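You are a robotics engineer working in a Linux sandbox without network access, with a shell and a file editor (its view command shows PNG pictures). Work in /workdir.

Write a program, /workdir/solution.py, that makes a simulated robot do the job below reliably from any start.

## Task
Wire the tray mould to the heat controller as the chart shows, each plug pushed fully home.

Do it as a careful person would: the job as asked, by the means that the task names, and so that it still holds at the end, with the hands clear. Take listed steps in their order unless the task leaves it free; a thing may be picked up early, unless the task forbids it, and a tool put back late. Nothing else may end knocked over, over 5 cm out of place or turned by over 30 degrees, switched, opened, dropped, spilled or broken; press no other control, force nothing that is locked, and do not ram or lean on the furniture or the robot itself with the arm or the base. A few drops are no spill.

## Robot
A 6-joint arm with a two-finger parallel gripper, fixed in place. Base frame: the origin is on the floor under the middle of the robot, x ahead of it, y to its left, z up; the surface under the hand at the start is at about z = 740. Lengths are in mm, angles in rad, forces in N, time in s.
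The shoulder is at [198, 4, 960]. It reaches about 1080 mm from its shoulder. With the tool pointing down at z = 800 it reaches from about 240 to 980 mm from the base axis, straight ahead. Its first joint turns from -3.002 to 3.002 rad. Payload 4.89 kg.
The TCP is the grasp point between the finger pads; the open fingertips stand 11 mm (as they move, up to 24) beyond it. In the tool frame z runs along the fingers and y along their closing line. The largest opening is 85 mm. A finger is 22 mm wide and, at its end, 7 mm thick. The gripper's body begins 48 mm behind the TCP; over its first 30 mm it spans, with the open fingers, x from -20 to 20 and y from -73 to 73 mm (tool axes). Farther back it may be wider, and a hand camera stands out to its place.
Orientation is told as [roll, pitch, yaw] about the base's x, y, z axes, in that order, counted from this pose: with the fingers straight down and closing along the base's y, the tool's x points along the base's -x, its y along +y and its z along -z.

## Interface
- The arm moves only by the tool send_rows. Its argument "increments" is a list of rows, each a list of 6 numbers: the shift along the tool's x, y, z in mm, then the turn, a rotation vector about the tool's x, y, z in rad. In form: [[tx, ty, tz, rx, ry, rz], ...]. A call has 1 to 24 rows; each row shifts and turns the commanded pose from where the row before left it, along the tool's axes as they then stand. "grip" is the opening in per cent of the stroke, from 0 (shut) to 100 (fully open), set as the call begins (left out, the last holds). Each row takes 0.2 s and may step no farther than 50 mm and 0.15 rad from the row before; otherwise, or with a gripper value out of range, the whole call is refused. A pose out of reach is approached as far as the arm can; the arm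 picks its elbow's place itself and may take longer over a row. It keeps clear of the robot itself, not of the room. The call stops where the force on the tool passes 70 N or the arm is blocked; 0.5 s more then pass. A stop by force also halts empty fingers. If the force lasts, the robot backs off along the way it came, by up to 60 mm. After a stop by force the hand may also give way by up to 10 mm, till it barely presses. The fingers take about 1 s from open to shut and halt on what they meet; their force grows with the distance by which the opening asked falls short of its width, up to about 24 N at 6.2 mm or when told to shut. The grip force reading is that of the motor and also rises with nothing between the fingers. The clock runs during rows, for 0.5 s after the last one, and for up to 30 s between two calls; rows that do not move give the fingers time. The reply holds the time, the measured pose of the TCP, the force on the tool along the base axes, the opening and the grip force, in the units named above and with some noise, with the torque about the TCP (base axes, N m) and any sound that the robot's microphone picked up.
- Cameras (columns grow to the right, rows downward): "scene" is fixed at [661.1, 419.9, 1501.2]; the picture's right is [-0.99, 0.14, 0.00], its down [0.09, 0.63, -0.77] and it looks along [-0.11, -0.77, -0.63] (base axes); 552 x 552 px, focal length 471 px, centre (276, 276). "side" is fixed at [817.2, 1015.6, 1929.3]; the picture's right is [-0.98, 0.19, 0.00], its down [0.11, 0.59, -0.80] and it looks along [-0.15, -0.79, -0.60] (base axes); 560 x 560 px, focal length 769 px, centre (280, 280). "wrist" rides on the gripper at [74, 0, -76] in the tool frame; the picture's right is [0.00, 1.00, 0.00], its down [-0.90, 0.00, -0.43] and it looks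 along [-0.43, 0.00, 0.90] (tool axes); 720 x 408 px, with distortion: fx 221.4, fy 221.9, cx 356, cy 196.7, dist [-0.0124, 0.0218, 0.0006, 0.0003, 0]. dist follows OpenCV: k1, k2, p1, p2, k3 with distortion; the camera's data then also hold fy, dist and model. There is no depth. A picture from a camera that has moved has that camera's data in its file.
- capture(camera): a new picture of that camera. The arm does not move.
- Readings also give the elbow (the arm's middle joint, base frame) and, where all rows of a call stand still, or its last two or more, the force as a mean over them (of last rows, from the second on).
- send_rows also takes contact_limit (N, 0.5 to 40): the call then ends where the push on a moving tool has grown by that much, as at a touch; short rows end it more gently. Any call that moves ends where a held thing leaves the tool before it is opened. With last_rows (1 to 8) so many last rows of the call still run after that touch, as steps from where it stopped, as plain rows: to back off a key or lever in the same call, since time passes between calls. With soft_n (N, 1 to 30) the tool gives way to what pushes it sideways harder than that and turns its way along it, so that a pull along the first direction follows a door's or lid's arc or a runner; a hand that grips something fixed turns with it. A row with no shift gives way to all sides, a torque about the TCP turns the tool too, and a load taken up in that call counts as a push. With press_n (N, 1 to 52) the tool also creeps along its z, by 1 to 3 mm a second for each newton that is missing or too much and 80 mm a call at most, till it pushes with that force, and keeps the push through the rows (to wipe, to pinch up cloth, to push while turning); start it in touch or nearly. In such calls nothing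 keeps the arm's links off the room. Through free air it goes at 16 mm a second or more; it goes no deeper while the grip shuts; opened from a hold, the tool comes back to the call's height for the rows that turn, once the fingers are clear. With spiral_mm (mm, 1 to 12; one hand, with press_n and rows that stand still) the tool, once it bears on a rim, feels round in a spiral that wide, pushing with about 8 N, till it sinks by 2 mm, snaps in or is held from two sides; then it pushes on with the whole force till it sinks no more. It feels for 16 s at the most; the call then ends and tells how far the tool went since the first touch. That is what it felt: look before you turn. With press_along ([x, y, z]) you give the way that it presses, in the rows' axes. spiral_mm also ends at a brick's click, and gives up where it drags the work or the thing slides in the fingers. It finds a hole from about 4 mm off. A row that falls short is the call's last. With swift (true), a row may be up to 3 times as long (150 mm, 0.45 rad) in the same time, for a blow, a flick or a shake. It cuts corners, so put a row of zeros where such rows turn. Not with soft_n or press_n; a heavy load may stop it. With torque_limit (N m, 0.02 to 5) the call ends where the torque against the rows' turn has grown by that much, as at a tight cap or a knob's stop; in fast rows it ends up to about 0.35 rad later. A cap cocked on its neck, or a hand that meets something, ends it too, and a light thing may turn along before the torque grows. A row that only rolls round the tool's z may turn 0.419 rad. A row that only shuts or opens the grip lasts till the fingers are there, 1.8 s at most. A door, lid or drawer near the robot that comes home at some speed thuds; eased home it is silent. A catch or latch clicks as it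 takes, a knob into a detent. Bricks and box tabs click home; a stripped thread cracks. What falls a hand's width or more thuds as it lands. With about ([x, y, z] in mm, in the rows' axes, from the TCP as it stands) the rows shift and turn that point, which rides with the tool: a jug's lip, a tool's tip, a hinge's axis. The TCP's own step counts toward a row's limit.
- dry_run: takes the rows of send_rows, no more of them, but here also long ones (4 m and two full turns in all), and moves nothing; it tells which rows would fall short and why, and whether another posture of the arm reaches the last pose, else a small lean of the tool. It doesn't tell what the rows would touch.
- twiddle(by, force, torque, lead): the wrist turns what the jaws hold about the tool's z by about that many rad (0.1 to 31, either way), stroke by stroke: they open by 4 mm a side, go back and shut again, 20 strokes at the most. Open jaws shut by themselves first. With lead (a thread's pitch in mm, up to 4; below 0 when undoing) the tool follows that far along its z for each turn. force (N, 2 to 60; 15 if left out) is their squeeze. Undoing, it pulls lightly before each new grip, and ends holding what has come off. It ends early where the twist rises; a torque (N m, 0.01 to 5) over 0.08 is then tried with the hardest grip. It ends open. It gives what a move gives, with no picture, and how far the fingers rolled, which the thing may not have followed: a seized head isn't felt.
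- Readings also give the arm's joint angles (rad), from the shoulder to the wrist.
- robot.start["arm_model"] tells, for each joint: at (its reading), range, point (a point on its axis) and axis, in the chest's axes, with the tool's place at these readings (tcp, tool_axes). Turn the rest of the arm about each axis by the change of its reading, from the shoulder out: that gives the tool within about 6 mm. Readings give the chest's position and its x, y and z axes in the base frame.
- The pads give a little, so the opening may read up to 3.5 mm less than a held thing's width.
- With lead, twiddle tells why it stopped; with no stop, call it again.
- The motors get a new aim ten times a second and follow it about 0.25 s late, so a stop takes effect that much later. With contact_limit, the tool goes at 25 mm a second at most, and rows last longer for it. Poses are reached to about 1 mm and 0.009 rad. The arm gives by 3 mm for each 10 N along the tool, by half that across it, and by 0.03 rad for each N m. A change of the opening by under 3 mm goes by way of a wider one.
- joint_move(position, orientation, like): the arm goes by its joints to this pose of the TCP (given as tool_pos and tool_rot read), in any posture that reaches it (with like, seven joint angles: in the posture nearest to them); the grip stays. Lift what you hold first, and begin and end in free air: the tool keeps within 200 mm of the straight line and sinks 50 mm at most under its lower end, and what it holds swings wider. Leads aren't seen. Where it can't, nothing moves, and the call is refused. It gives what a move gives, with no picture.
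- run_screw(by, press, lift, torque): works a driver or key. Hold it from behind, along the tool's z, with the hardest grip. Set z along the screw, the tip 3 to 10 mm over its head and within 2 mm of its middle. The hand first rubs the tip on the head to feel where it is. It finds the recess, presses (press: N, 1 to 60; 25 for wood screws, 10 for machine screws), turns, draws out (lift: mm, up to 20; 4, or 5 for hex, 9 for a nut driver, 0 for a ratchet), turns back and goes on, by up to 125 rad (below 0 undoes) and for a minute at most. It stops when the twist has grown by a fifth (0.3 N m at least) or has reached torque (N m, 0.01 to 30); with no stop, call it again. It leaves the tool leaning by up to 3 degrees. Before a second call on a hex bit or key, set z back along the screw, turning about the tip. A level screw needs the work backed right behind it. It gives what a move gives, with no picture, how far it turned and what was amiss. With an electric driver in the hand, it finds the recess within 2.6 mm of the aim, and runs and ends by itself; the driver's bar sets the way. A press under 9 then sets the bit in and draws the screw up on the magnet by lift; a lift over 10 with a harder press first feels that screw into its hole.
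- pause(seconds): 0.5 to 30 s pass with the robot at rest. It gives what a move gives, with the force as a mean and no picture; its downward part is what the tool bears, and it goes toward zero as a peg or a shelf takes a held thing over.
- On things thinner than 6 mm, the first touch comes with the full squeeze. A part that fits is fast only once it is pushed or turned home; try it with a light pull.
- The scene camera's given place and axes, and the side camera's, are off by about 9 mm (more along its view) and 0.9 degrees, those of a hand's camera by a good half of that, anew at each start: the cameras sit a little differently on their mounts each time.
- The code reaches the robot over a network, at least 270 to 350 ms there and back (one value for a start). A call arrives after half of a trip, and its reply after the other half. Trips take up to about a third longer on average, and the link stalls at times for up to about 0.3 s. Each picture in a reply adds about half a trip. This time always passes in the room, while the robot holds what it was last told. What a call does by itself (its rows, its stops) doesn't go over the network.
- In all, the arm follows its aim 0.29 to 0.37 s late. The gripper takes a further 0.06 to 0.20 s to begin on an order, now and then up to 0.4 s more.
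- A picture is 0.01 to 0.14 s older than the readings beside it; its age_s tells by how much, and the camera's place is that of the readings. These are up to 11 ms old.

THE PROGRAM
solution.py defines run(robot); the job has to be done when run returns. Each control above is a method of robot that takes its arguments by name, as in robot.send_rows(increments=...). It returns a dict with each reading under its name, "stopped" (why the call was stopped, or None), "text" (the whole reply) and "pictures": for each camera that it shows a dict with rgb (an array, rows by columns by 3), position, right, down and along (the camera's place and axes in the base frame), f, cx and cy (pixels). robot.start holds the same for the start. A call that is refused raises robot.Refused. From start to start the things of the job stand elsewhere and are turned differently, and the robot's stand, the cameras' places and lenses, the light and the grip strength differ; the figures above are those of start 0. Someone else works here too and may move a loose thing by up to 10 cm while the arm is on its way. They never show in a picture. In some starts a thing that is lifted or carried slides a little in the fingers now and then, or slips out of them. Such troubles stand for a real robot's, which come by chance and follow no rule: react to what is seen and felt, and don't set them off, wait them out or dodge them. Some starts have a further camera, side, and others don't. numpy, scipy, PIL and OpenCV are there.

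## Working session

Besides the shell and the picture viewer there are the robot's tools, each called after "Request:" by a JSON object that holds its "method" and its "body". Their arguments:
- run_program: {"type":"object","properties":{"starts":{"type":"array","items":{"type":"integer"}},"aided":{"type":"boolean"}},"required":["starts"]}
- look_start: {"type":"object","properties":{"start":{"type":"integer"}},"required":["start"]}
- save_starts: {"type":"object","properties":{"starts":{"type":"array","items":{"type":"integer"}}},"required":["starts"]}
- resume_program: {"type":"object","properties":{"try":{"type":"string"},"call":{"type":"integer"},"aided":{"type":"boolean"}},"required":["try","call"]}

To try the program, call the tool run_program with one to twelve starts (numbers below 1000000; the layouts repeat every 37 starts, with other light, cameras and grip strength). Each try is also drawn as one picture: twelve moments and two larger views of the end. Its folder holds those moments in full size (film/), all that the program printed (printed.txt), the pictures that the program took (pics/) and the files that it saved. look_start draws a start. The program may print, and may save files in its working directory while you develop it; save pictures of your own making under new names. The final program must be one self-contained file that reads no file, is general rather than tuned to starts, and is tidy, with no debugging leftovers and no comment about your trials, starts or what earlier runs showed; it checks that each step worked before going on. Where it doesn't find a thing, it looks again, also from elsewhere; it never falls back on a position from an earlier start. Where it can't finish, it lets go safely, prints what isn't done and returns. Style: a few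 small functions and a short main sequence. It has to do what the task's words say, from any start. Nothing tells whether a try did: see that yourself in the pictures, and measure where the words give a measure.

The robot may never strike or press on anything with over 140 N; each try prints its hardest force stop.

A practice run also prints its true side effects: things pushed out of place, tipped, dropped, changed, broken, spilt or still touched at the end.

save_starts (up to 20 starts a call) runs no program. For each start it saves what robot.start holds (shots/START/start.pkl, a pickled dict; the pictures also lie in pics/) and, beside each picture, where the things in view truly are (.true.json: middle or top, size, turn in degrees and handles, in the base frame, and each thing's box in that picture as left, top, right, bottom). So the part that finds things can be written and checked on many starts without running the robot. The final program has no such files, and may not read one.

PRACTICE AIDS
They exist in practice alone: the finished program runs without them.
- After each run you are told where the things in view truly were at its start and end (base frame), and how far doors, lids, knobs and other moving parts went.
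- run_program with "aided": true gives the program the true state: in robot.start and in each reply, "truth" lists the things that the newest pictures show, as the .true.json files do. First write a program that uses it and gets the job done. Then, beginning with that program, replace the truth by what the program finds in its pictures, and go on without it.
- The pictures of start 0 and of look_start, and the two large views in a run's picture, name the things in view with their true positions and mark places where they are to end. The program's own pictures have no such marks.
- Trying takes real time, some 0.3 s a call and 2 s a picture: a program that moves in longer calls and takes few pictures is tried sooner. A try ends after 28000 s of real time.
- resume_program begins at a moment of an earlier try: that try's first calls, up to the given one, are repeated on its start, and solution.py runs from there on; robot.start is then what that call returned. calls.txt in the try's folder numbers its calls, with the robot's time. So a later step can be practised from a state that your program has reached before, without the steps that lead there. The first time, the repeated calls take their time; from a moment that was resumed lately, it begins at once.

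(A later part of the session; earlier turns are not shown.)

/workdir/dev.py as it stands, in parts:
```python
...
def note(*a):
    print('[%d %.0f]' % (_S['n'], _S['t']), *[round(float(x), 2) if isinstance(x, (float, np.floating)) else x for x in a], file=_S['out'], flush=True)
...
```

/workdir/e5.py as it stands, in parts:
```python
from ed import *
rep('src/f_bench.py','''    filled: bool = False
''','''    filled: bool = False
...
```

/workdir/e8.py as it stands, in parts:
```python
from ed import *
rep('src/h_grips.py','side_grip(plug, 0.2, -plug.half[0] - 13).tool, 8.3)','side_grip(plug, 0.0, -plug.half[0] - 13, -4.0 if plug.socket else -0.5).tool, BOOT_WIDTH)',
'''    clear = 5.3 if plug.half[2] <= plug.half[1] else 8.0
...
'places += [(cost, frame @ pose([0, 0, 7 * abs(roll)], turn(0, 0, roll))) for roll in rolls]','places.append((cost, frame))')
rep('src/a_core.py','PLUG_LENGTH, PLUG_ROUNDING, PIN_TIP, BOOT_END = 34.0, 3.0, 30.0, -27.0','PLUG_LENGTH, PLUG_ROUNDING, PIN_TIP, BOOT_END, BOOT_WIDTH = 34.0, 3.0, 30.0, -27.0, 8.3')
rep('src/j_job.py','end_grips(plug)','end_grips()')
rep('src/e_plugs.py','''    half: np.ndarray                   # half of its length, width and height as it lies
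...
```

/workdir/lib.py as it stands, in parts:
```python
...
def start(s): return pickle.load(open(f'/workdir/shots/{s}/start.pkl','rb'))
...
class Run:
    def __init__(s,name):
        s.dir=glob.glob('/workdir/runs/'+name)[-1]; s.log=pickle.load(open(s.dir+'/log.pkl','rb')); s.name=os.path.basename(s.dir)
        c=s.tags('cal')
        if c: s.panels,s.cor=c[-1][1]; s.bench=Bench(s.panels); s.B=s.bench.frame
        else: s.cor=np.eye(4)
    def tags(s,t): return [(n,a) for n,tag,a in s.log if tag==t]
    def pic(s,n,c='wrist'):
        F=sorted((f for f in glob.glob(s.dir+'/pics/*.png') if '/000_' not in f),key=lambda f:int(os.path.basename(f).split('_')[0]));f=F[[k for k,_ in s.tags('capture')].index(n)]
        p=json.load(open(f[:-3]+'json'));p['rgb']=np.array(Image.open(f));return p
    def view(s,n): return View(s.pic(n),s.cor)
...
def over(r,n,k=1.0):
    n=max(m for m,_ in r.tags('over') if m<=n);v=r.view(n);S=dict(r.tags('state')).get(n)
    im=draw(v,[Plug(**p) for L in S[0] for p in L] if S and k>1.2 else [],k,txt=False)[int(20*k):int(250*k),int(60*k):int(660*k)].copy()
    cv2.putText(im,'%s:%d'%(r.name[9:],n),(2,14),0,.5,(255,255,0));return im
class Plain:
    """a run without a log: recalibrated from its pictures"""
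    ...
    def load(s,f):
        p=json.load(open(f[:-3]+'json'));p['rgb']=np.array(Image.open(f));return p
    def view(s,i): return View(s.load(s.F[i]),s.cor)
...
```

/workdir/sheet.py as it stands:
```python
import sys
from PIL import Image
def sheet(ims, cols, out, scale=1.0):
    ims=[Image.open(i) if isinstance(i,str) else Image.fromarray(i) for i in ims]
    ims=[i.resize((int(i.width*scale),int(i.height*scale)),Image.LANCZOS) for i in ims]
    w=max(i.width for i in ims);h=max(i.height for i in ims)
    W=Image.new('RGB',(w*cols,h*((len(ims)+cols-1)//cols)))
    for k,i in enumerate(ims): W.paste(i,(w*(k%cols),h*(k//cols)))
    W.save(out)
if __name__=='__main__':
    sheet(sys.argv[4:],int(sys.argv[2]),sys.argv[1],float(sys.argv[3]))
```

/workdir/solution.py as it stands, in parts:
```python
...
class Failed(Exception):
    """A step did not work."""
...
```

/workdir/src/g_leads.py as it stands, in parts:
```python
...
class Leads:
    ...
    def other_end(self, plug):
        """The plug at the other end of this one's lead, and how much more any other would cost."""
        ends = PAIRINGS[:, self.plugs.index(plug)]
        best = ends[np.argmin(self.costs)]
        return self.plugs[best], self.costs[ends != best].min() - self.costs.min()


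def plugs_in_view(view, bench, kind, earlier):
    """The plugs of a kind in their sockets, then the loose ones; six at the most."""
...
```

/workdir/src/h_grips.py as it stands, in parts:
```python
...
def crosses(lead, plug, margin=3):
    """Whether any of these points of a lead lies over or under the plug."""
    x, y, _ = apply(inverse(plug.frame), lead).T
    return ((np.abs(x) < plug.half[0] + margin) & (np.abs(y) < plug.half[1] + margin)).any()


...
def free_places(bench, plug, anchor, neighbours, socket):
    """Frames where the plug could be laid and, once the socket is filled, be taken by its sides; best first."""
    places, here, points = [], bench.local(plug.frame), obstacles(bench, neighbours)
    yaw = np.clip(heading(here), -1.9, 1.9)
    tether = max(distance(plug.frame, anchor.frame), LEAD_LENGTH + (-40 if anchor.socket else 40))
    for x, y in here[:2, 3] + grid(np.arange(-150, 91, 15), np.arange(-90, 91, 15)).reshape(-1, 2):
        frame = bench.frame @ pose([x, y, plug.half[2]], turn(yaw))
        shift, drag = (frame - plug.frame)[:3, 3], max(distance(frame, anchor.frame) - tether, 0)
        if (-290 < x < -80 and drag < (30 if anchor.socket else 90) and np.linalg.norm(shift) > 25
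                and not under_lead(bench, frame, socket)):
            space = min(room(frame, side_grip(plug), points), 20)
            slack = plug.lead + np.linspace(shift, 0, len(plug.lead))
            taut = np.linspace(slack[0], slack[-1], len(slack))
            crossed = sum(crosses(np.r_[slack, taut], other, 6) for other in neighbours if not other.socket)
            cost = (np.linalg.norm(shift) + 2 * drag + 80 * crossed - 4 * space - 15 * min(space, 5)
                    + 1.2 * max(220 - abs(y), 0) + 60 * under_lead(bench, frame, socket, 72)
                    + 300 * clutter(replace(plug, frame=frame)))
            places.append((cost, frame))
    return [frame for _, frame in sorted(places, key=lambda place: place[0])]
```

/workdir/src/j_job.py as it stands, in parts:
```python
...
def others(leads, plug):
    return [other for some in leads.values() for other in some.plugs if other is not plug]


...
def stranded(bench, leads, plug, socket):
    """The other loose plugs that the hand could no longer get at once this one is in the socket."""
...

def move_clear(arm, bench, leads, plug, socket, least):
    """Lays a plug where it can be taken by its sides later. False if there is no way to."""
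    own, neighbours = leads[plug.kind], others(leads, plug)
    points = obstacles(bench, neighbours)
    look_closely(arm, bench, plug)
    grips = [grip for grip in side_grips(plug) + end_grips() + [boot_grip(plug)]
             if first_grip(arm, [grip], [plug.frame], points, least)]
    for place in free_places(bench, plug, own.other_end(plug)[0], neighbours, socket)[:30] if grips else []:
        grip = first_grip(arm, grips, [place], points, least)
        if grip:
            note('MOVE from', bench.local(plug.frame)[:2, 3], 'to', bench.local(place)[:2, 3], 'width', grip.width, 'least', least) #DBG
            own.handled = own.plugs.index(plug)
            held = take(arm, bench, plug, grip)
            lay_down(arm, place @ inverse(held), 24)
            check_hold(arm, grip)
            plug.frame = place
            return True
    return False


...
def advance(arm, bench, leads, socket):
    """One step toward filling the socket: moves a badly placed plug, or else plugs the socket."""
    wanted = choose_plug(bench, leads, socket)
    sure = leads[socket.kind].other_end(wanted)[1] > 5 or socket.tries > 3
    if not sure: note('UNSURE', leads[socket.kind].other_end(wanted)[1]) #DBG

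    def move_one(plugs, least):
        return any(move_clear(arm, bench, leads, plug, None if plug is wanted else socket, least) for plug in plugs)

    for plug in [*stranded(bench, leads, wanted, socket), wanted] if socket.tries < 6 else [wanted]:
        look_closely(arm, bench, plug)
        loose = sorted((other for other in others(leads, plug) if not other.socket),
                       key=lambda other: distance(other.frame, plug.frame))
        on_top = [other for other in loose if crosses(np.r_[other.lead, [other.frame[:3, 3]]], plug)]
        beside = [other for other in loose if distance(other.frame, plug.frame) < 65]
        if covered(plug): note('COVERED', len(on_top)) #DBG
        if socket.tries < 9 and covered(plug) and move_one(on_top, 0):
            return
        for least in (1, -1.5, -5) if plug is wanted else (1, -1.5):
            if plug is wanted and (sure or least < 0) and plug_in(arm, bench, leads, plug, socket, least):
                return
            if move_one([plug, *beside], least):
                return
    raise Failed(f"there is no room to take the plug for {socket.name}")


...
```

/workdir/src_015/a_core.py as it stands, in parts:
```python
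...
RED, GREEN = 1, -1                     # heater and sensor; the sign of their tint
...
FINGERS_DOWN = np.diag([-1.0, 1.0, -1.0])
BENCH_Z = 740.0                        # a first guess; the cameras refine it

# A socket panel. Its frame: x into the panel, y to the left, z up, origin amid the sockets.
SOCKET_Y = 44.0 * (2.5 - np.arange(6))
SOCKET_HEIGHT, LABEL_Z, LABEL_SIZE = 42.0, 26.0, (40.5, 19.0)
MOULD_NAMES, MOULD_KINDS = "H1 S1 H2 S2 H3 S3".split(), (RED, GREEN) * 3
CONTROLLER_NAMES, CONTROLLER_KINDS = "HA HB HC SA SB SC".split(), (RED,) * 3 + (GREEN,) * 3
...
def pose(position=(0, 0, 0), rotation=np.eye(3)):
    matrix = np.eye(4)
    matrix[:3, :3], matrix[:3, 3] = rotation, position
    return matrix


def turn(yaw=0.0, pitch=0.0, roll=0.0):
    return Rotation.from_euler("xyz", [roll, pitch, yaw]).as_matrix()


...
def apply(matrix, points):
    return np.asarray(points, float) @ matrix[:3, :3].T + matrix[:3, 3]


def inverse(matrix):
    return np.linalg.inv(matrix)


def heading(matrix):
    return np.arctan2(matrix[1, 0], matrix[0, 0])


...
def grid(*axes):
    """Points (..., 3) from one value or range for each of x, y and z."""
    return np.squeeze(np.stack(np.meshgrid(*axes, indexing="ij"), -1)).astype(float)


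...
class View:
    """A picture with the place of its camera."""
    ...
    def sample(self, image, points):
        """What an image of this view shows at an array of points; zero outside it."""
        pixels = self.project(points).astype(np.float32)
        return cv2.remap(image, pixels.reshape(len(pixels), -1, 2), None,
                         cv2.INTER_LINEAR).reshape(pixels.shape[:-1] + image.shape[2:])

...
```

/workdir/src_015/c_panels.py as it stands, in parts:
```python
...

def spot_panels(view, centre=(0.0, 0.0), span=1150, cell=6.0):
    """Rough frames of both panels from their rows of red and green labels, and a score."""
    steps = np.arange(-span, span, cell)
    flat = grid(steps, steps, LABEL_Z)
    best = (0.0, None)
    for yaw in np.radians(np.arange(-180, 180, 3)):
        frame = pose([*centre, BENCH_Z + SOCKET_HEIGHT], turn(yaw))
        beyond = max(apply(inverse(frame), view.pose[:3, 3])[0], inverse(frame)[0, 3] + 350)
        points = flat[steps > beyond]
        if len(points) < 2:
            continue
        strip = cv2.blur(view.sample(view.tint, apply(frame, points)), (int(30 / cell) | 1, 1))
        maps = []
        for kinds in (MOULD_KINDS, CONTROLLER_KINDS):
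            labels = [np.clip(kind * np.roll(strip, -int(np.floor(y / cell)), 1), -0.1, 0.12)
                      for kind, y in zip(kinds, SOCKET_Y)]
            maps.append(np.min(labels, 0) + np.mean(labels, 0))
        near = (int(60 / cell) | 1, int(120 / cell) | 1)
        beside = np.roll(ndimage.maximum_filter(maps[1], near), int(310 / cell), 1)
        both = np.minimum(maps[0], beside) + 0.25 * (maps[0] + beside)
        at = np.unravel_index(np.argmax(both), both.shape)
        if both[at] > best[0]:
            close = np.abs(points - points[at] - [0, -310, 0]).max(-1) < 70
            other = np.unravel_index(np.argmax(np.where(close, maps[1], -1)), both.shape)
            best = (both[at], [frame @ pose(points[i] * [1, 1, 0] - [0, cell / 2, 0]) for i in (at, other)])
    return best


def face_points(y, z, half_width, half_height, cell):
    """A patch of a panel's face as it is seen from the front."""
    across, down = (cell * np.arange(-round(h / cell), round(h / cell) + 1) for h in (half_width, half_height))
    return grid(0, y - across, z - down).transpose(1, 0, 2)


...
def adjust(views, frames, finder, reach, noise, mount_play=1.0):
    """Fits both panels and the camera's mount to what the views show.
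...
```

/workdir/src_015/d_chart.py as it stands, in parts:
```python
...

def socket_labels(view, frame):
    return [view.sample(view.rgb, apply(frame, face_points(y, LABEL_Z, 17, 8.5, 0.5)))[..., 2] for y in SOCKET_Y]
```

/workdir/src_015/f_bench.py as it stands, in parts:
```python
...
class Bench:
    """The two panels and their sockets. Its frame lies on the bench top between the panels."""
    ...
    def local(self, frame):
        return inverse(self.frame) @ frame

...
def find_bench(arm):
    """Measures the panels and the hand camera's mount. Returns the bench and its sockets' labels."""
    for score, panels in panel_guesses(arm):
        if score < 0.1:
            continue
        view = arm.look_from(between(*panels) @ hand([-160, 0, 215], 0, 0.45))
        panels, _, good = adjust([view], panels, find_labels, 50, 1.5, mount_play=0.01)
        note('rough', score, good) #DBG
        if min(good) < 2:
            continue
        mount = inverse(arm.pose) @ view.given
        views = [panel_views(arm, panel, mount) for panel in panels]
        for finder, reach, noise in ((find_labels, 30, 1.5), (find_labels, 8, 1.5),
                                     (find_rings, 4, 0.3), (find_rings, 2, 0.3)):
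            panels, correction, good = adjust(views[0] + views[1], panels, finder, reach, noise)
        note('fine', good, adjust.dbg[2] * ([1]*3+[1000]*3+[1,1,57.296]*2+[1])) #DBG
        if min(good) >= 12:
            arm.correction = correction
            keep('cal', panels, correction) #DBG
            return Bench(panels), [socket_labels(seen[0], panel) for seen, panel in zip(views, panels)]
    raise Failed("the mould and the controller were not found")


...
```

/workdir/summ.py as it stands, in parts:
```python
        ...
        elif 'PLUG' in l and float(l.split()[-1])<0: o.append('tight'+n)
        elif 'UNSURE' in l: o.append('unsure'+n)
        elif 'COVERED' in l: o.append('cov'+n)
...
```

View /workdir/v/o108.png

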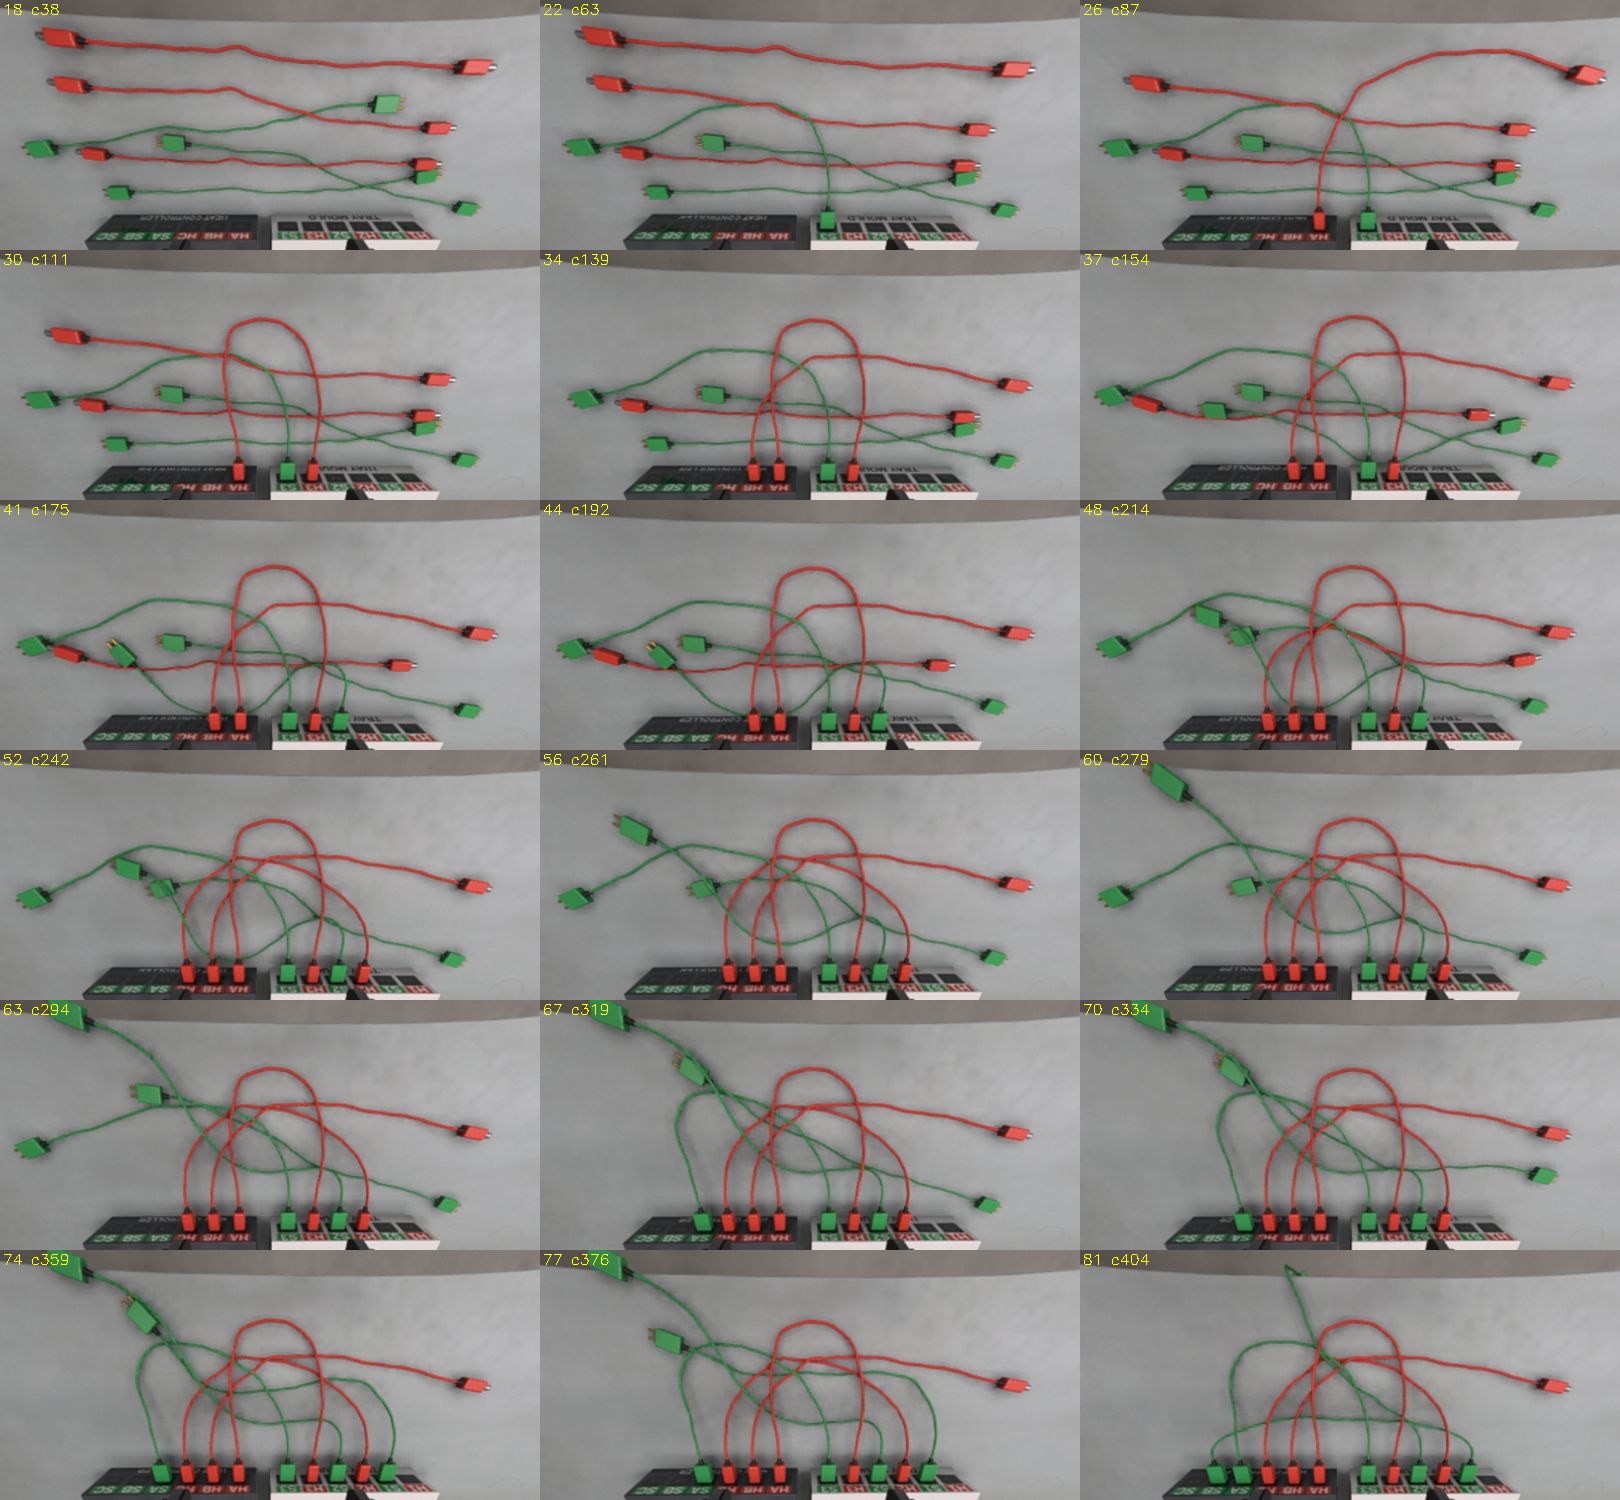

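```bash
cd /workdir && python - <<'E'
from lib import *
xs=np.arange(-380,-270,1.)
def edge(v,B):
    g=v.sample(v.rgb,apply(B,grid(xs,np.arange(-200,201,4.),0)))
    ok=g.sum(-1).min(1)>0
    d=np.median(np.abs(np.diff(cv2.blur(g,(5,1)),axis=0)).sum(-1),1)*(ok[1:]&np.roll(ok,3)[1:])
    return xs[np.argmax(d[3:])+3]+.5,d[3:].max().round(1)
for d in sorted(glob.glob('runs/01[015]*')):
    if not os.path.exists(d+'/log.pkl'): continue
    r=Run(d[5:])
    if not r.tags('over'): continue
    X=[]
    for n,S in r.tags('state'):
        L=[r.bench.local(p['frame']) for some in S[0] for p in some if not p['socket']]
        if L: f=min(L,key=lambda f:f[0,3]);X.append(int(-f[0,3]))
    print(r.name[4:],edge(r.view(r.tags('over')[0][0]),r.B),X)
r=Plain('016_start108');print(edge(r.view(18),r.B))
for i in (56,60,63,67,74): print([r.bench.local(p.frame)[:2,3].round() for p in plugs_in_view(r.view(i),r.bench,GREEN,[]) if r.bench.local(p.frame)[0,3]<-60])
E
```

```text
start39 (np.float64(-298.5), np.float32(32.6)) [270, 271, 266, 263, 219, 219, 219, 219, 219, 219, 219, 219, 219, 169, 169, 170, 152, 126]
start41 (np.float64(-298.5), np.float32(34.7)) [271, 270, 253, 253, 203, 202, 203, 202, 203, 159, 159, 159, 159, 159, 132]
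start43 (np.float64(-298.5), np.float32(27.6)) [268, 268, 268, 268, 276, 265, 265, 265, 265, 265, 265, 265, 265, 265, 265, 265, 93]
start45 (np.float64(-298.5), np.float32(30.9)) [266, 266, 259, 218, 217, 217, 218, 218, 217, 217, 218, 178, 178, 178, 178, 81]
start64 (np.float64(-298.5), np.float32(39.2)) [227, 227, 213, 172, 172, 172, 172, 171, 171, 162, 162, 162, 162, 161, 89]
start38 (np.float64(-294.5), np.float32(1.5)) [239, 239, 232, 233, 234, 234, 234, 234, 234, 234, 234, 234, 234, 234, 234, 234, 234, 165]
start40 (np.float64(-298.5), np.float32(38.4)) [247, 248, 229, 167, 167, 167, 185, 166, 163, 126, 126, 126, 126, 126, 126, 126]
start44 (np.float64(-298.5), np.float32(40.8)) [259, 259, 257, 202, 202, 202, 202, 202, 202, 202, 202, 171, 171, 176, 138, 139, 139]
start46 (np.float64(-298.5), np.float32(32.3)) [259, 259, 256, 195, 195, 195, 196, 195, 195, 196, 195, 196, 195, 125, 126, 126, 122, 104]
start47 (np.float64(-298.5), np.float32(38.7)) [274, 274, 258, 255, 205, 205, 205, 205, 205, 205, 149, 149, 126, 127, 158, 158, 157]
start48 (np.float64(-297.5), np.float32(32.5)) [257, 257, 252, 202, 203, 202, 202, 202, 202, 167, 167, 168, 170, 213, 170, 126]
start50 (np.float64(-297.5), np.float32(37.5)) [263, 263, 257, 200, 200, 200, 200, 200, 51, 95, 148, 92, 97, 97, 97, 97, 97, 97, 97, 97]
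start51 (np.float64(-298.5), np.float32(43.5)) [250, 250, 250, 250, 250, 250, 280, 240, 220, 126, 137, 138, 138, 118, 118]
start53 (np.float64(-297.5), np.float32(40.3)) [259, 260, 256, 202, 202, 202, 202, 202, 202, 202, 202, 178, 178, 180, 157, 121]
start65 (np.float64(-298.5), np.float32(24.0)) [225, 226, 222, 127, 133, 159, 169, 169, 169, 170, 170, 170, 171, 170, 170, 170, 126]
start67 (np.float64(-298.5), np.float32(46.6)) [221, 218, 220, 220, 220, 220, 219, 219, 220, 224, 277, 219, 220, 220, 220, 220, 219, 219, 219, 219, 219, 81]
start50 (np.float64(-297.5), np.float32(31.0)) [263, 262, 257, 202, 202, 202, 202, 202, 202, 202, 156, 156, 156, 155, 156, 156, 96]
start54 (np.float64(-297.5), np.float32(37.2)) [266, 266, 264, 175, 160, 160, 156, 156, 130, 166, 166, 166, 166, 166]
start56 (np.float64(-297.5), np.float32(30.3)) [262, 262, 262, 262, 262, 260, 260, 260, 260, 260, 260, 260, 260, 260, 126]
start57 (np.float64(-298.5), np.float32(31.8)) [236, 236, 236, 236, 235, 235, 235, 235, 235, 235, 235, 235, 235, 123]
start58 (np.float64(-298.5), np.float32(34.7)) [256, 256, 262, 214, 213, 213, 213, 213, 213, 214, 213, 214, 213, 213, 214, 203, 204, 202, 202, 150, 115]
start60 (np.float64(-298.5), np.float32(33.9)) [247, 247, 237, 200, 200, 200, 200, 200, 200, 200, 200, 200, 200, 160, 163, 159, 161, 159, 157]
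start61 (np.float64(-298.5), np.float32(28.6)) [234, 234, 229, 188, 187, 187, 187, 187, 188, 126, 125, 127, 127, 124, 125]
start62 (np.float64(-298.5), np.float32(31.4)) [272, 272, 273, 273, 257, 290, 291, 289, 290, 290, 288, 290, 290, 290, 289]
start63 (np.float64(-298.5), np.float32(39.7)) [236, 236, 280, 280, 280, 280, 284, 283, 283, 283, 283, 283, 283, 283, 283, 284, 283, 283]
start66 (np.float64(-298.5), np.float32(36.5)) [270, 270, 268, 276, 272, 272, 272, 272, 272, 272, 272, 272, 272, 272, 142]
start69 (np.float64(-297.5), np.float32(44.1)) [240, 244, 268, 210, 210, 210, 210, 210, 210, 210, 210, 121, 122, 156, 122, 122, 127]
start70 (np.float64(-298.5), np.float32(40.8)) [249, 249, 241, 188, 188, 188, 188, 188, 188, 188, 188, 135, 134, 138, 122, 122]
(np.float64(-298.5), np.float32(41.9))
[array([-230., -238.]), array([-134., -364.]), array([-152., -160.])]
[array([-151., -160.]), array([-133., -364.]), array([-282., -228.])]
[array([-132., -366.]), array([-213., -166.]), array([-301., -240.])]
[array([-301., -240.]), array([-243., -153.])]
[array([-301., -240.]), array([-248., -166.])]
```

```bash
cd /workdir && cat > t26.py <<'E'
from lib import *
from scipy.optimize import linear_sum_assignment
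N=0;ims=[]
for d in sorted(glob.glob('runs/01[015]*')+glob.glob('runs/009*')):
    if not os.path.exists(d+'/log.pkl'): continue
    r=Run(d[5:]);S=r.tags('state')
    for (n,A),(m,Bq) in zip(S,S[1:]):
        for a,b in zip(A[0],Bq[0]):
            pa,pb=(np.array([r.bench.local(p['frame'])[:2,3] for p in q]) for q in (a,b))
            D=np.linalg.norm(pa[:,None]-pb,axis=2);I,J=linear_sum_assignment(np.sqrt(D))
            for i,j in zip(I,J):
                if pa[i,0]<-200 and not b[j]['socket']: N+=1
                if pb[j,0]-pa[i,0]<-9 and pb[j,0]<-225:
                    print(r.name,n,m,a[i]['kind'],pa[i].round(),pb[j].round())
                    if pb[j,0]-pa[i,0]<-20: ims+=[over(r,n)[:200,30:570],over(r,m)[:200,30:570]]
print(N);sheet(ims[:16],2,'v/edge.png')
E
python t26.py
```

```text
009_start12 119 147 1 [-242.  131.] [-258.  126.]
009_start22 131 155 -1 [-238. -203.] [-251. -196.]
009_start22 347 361 -1 [-253. -204.] [-269. -232.]
010_start43 119 135 1 [-227. -273.] [-276. -272.]
011_start51 167 186 1 [-250. -309.] [-280. -278.]
011_start67 258 277 -1 [-224.  298.] [-278.  263.]
015_start62 62 88 -1 [-242. -219.] [-257. -209.]
015_start62 142 177 -1 [-258. -209.] [-290. -274.]
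015_start63 65 87 -1 [-232. -143.] [-280. -122.]
015_start69 64 91 1 [-245.  148.] [-269.  258.]
606
```

View /workdir/v/edge.png

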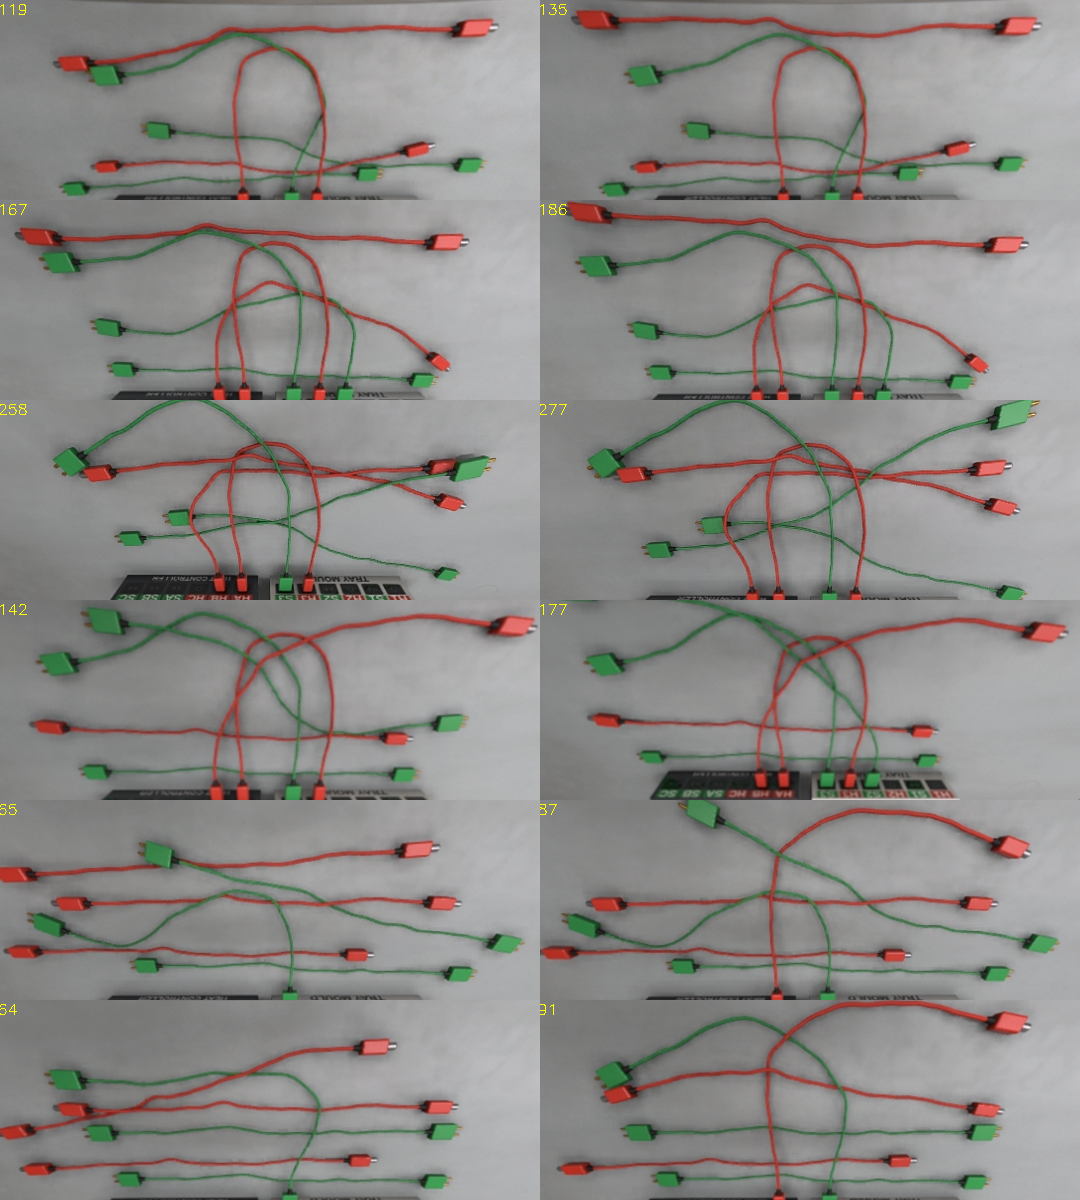

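```bash
cd /workdir && cat > t27.py <<'E'
from lib import *
def shown(view,frame,kinds):
    return [float(np.mean(kind*view.sample(view.tint,apply(frame,face_points(y,LABEL_Z,17,8,1))))) for y,kind in zip(SOCKET_Y,kinds)]
for d in sorted(glob.glob('runs/01[0156]*')):
    if os.path.exists(d+'/log.pkl'):
        r=Run(d[5:]);C=[n for n,_ in r.tags('capture')];v=View(r.pic(C[0]));V=[r.view(C[1]),r.view(C[9])]
    elif '016' in d:
        r=Plain(d[5:]);v=View(r.load(r.F[0]));V=[r.view(1),r.view(9)]
    else: continue
    t=time.time();s,P=spot_panels(v);t=time.time()-t
    print(r.name,'%.2f %.1fs'%(s,t),[np.r_[(inverse(a)@p)[:2,3],np.degrees(heading(inverse(a)@p))].round() for a,p in zip(r.panels,P)],
      [round(min(shown(*a)),2) for a in zip(V,r.panels,(MOULD_KINDS,CONTROLLER_KINDS))],flush=True)
E
python t27.py | sed 's/array//g'
```

```text
010_start39 0.35 0.7s [([-1., -9.,  3.]), ([3., 1., 3.])] [0.14, 0.14]
010_start41 0.33 0.6s [([ 5., -3., -3.]), ([13., -6., -3.])] [0.12, 0.12]
010_start43 0.33 0.6s [([  0., -10.,   3.]), ([-3., 12.,  3.])] [0.13, 0.12]
010_start45 0.35 0.7s [([ -4., -15.,   0.]), ([-4.,  7.,  0.])] [0.12, 0.12]
010_start64 0.36 0.7s [([-0.,  1.,  0.]), ([12.,  5.,  0.])] [0.15, 0.15]
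011_start38 0.36 0.6s [([-14.,  -7.,   0.]), ([ -2., -15.,   0.])] [0.14, 0.14]
011_start40 0.36 0.7s [([ 7., -4.,  3.]), ([ 5., -1.,  3.])] [0.14, 0.15]
011_start44 0.33 0.7s [([ 0., 11., -3.]), ([ 8.,  2., -3.])] [0.13, 0.13]
011_start46 0.36 0.7s [([ 8.,  5., -0.]), ([20., -3., -0.])] [0.14, 0.14]
011_start47 0.33 0.7s [([ 2., -4.,  0.]), ([-4., -7., -0.])] [0.12, 0.13]
011_start48 0.33 0.7s [([ -2., -13.,  -0.]), ([-2.,  3., -0.])] [0.11, 0.0]
011_start50 0.36 0.7s [([8., 4., 3.]), ([6., 1., 3.])] [0.13, 0.12]
011_start51 0.34 0.7s [([-4., -2., -0.]), ([-4., 14., -0.])] [0.13, 0.13]
011_start53 0.34 0.7s [([-4., -8.,  0.]), ([ -4., -22.,   0.])] [0.13, 0.12]
011_start65 0.34 0.6s [([19., 14.,  3.]), ([12., -1.,  3.])] [0.12, 0.13]
011_start67 0.36 0.6s [([ 0., -7., -0.]), ([ 6., -3., -0.])] [0.15, 0.14]
015_start50 0.36 0.6s [([8., 4., 3.]), ([6., 1., 3.])] [0.13, 0.12]
015_start54 0.36 0.6s [([-0., -4., -0.]), ([  6., -12.,   0.])] [0.15, 0.14]
015_start56 0.35 0.7s [([ -6., -11.,   3.]), ([ -2., -20.,   3.])] [0.13, 0.13]
015_start57 0.35 0.6s [([-0., -1., -0.]), ([-0., -9.,  0.])] [0.13, 0.13]
015_start58 0.33 0.6s [([-0., -0.,  0.]), ([6., 4., 0.])] [0.13, 0.12]
015_start60 0.35 0.6s [([11., -2.,  3.]), ([9., 1., 3.])] [0.13, 0.14]
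015_start61 0.32 0.6s [([-2.,  8., -3.]), ([-0., -7., -3.])] [0.13, 0.12]
015_start62 0.33 0.6s [([-7.,  6., -0.]), ([-7., -8.,  0.])] [0.13, 0.12]
015_start63 0.34 0.6s [([-0., -8.,  3.]), ([-3.,  2.,  3.])] [0.13, 0.13]
015_start66 0.35 0.6s [([-13.,  -5.,  -3.]), ([-11.,  -2.,  -3.])] [0.14, 0.14]
015_start69 0.33 0.6s [([ 4., -9.,  3.]), ([8., 1., 3.])] [0.13, 0.14]
015_start70 0.36 0.6s [([ 7.,  7., -0.]), ([ 13., -19.,   0.])] [0.13, 0.15]
016_start108 0.35 0.6s [([ 2., -7.,  3.]), ([6., 2., 3.])] [0.12, 0.13]
016_start110 0.36 0.6s [([ 5., -3., -3.]), ([13.,  0., -3.])] [0.14, 0.15]
016_start74 0.34 0.7s [([-2., -6.,  3.]), ([ 1., 10.,  3.])] [0.14, 0.13]
016_start75 0.33 0.6s [([  8., -86.,  -3.]), ([10., -7., -3.])] [-0.01, 0.12]
016_start76 0.36 0.6s [([ -0., -14.,   3.]), ([2., 8., 3.])] [0.14, 0.14]
016_start77 0.36 0.7s [([ -0., -11.,   3.]), ([ 4., -7.,  3.])] [0.13, 0.13]
016_start78 0.36 0.6s [([ 1., -7., -0.]), ([ 1., -3.,  0.])] [0.15, 0.14]
016_start79 0.34 0.6s [([ 8., -4.,  0.]), ([14., -0.,  0.])] [0.14, 0.14]
016_start80 0.35 0.6s [([5., 3., 3.]), ([ 4., -6.,  3.])] [0.12, 0.13]
016_start81 0.34 0.6s [([4., 3., 0.]), ([ 4.,  1., -0.])] [0.13, 0.13]
016_start82 0.35 0.6s [([-2., -2.,  3.]), ([2., 8., 3.])] [0.14, 0.14]
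016_start83 0.36 0.6s [([  7., -13.,   3.]), ([4., 3., 3.])] [0.14, 0.14]
```

```bash
cd /workdir && cat ed.py hooks.py && python - <<'E'
def rep(f,a,b):
    t=open('src/'+f).read(); assert t.count(a)==1,(f,a,t.count(a)); open('src/'+f,'w').write(t.replace(a,b))
rep('c_panels.py','def spot_panels(view, centre=(0.0, 0.0), span=1150, cell=6.0):','def spot_panels(view, span=1150, cell=6.0):')
rep('c_panels.py','pose([*centre, BENCH_Z + SOCKET_HEIGHT], turn(yaw))','pose([0, 0, BENCH_Z + SOCKET_HEIGHT], turn(yaw))')
rep('d_chart.py','''def socket_labels(view, frame):
    return [view.sample(view.rgb, apply(frame, face_points(y, LABEL_Z, 17, 8.5, 0.5)))[..., 2] for y in SOCKET_Y]
''','''def socket_labels(views, frame, kinds):
    """The lettering above each socket, from the first view that has every label where it belongs, or None."""
    patches = [apply(frame, face_points(y, LABEL_Z, 17, 8.5, 0.5)) for y in SOCKET_Y]
    for view in views:
        if all(kind * view.sample(view.tint, patch).mean() > 0.07 for kind, patch in zip(kinds, patches)):
            return [view.sample(view.rgb, patch)[..., 2] for patch in patches]
    return None
''')
rep('f_bench.py','''        panels, _, good = adjust([view], panels, find_labels, 50, 1.5, mount_play=0.01)
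        note('rough', score, good) #DBG
        if min(good) < 2:
            continue
''','''        score, panels = spot_panels(view)
        note('rough', score) #DBG
        if score < 0.2:
            continue
        panels, _, good = adjust([view], panels, find_labels, 40, 1.5, mount_play=0.01)
        if min(good) < 2:
            continue
''')
rep('f_bench.py','''        if min(good) >= 12:
''','''        labels = list(map(socket_labels, views, panels, (MOULD_KINDS, CONTROLLER_KINDS)))
        if min(good) >= 12 and all(labels):
''')
rep('f_bench.py','return Bench(panels), [socket_labels(seen[0], panel) for seen, panel in zip(views, panels)]','return Bench(panels), labels')
rep('a_core.py','''the cameras refine it
''','''the cameras refine it
BENCH_EDGE = -298.0                    # the bench's front edge, counted from the panels
''')
rep('h_grips.py','np.arange(-150, 91, 15), np.arange(-90, 91, 15)','np.arange(-150, 121, 15), np.arange(-90, 91, 15)')
rep('h_grips.py','if (-290 < x < -80 and','if (BENCH_EDGE + 60 < x < -80 and')
rep('j_job.py','''def move_clear(''','''def near_edge(bench, leads, plug):
    """The other plugs that lie at the bench's edge, or near it where this one's lead may push them."""
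    far_end = leads[plug.kind].other_end(plug)[0]
    for other in others(leads, plug):
        x = bench.local(other.frame)[0, 3]
        pushed = crosses(plug.lead, other) or (other is far_end and x < bench.local(plug.frame)[0, 3] - 60)
        if x - BENCH_EDGE < (55 if pushed else 21):
            note('EDGE', x, pushed) #DBG
            yield other


def move_clear(''')
rep('j_job.py','''    for plug in [*stranded(bench, leads, wanted, socket), wanted] if socket.tries < 6 else [wanted]:
''','''    badly_placed = [*near_edge(bench, leads, wanted), *stranded(bench, leads, wanted, socket)]
    for plug in [*badly_placed, wanted] if socket.tries < 6 else [wanted]:
''')
E
sed -i "s/        elif 'UNSURE' in l/        elif 'EDGE' in l: o.append('edge'+n)\n        elif 'UNSURE' in l/" summ.py; sh build.sh
```

```text
def rep(f,*pairs):
    f='/workdir/'+f;s=open(f).read()
    for a,b in zip(pairs[::2],pairs[1::2]):
        assert s.count(a)==1,(f,s.count(a),a)
        s=s.replace(a,b)
    open(f,'w').write(s)
def func(f,name,text):
    import re
    f='/workdir/'+f;s=open(f).read()
    m=re.search(r'^(def|class) '+name+r'\b.*?(?=^(def |class |@data|# ---)|\Z)',s,re.S|re.M);assert m,name
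    open(f,'w').write(s[:m.start()]+(text.strip('\n')+'\n\n\n' if text else '')+s[m.end():])

import os
_start = int(os.getcwd().split('start')[-1]) if 'start' in os.getcwd() else 0
_push, _advance, _side, _end = push_home, advance, side_grips, end_grips
def push_home(arm, socket, held):
    if arm.reading['gripper_width'] < 10: return _push(arm, socket, held)
    ahead = socket.frame[:3, 0]
    sunk = (inverse(socket.frame) @ arm.pose @ held)[0, 3]
    arm.move(pose(ahead * (-4.5 - sunk)) @ arm.aim, step=2, rest=2)
    arm.move(opening=arm.reading['gripper_width'] + 7, rest=2)
    arm.move(pose(ahead * 5) @ arm.aim, step=2, rest=2)
    return False
_step = [0]
def advance(arm, bench, leads, socket):
    global side_grips, end_grips
    _step[0] += 1
    if _step[0] in (1, 2):
        plug = choose_plug(bench, leads, bench.sockets[_step[0] - 1]); look_closely(arm, bench, plug)
        side_grips = end_grips = lambda *p: []
        try: note('HOOK boot', move_clear(arm, bench, leads, plug, socket, 0))
        finally: side_grips, end_grips = _side, _end
    elif _step[0] == -3:
        plug = choose_plug(bench, leads, socket); look_closely(arm, bench, plug)
        pts = obstacles(bench, others(leads, plug))
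        for roll in (1.5, -1.5):
            place = plug.frame @ pose([0, 0, 8], turn(0, 0, roll))
            grip = first_grip(arm, [g for g in end_grips(plug) if (place @ g.tool)[2, 2] < -0.5], [plug.frame, place], pts)
            if grip:
                leads[GREEN].handled = leads[GREEN].plugs.index(plug)
                held = take(arm, bench, plug, grip); lay_down(arm, place @ inverse(held), 24); note('HOOK edge'); break
    elif socket.name == 'H3':
        release(arm, bench)
        for s in bench.sockets[:2]: check_seat(arm, bench, s)
        socket.tries = 99
    else: _advance(arm, bench, leads, socket)
```

```bash
cd /workdir && cat > hooks2.py <<'E'


import os
_start = int(os.getcwd().split('start')[-1]) if 'start' in os.getcwd() else 0
_guesses = panel_guesses
def panel_guesses(arm):
    skip = len(arm.robot.start['pictures']) if _start % 2 == 0 else 0
    return itertools.islice(_guesses(arm), skip, None)
def wire(arm, bench):
    raise Failed('test only: %s %s' % (' '.join(s.name + s.partner.name for s in bench.mould), (inverse(bench.panels[1]) @ bench.panels[0])[:2, 3]))
E
cat src/*.py hooks2.py dev.py > solution.py && python -c "import solution"
```

```text
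(no output)
```

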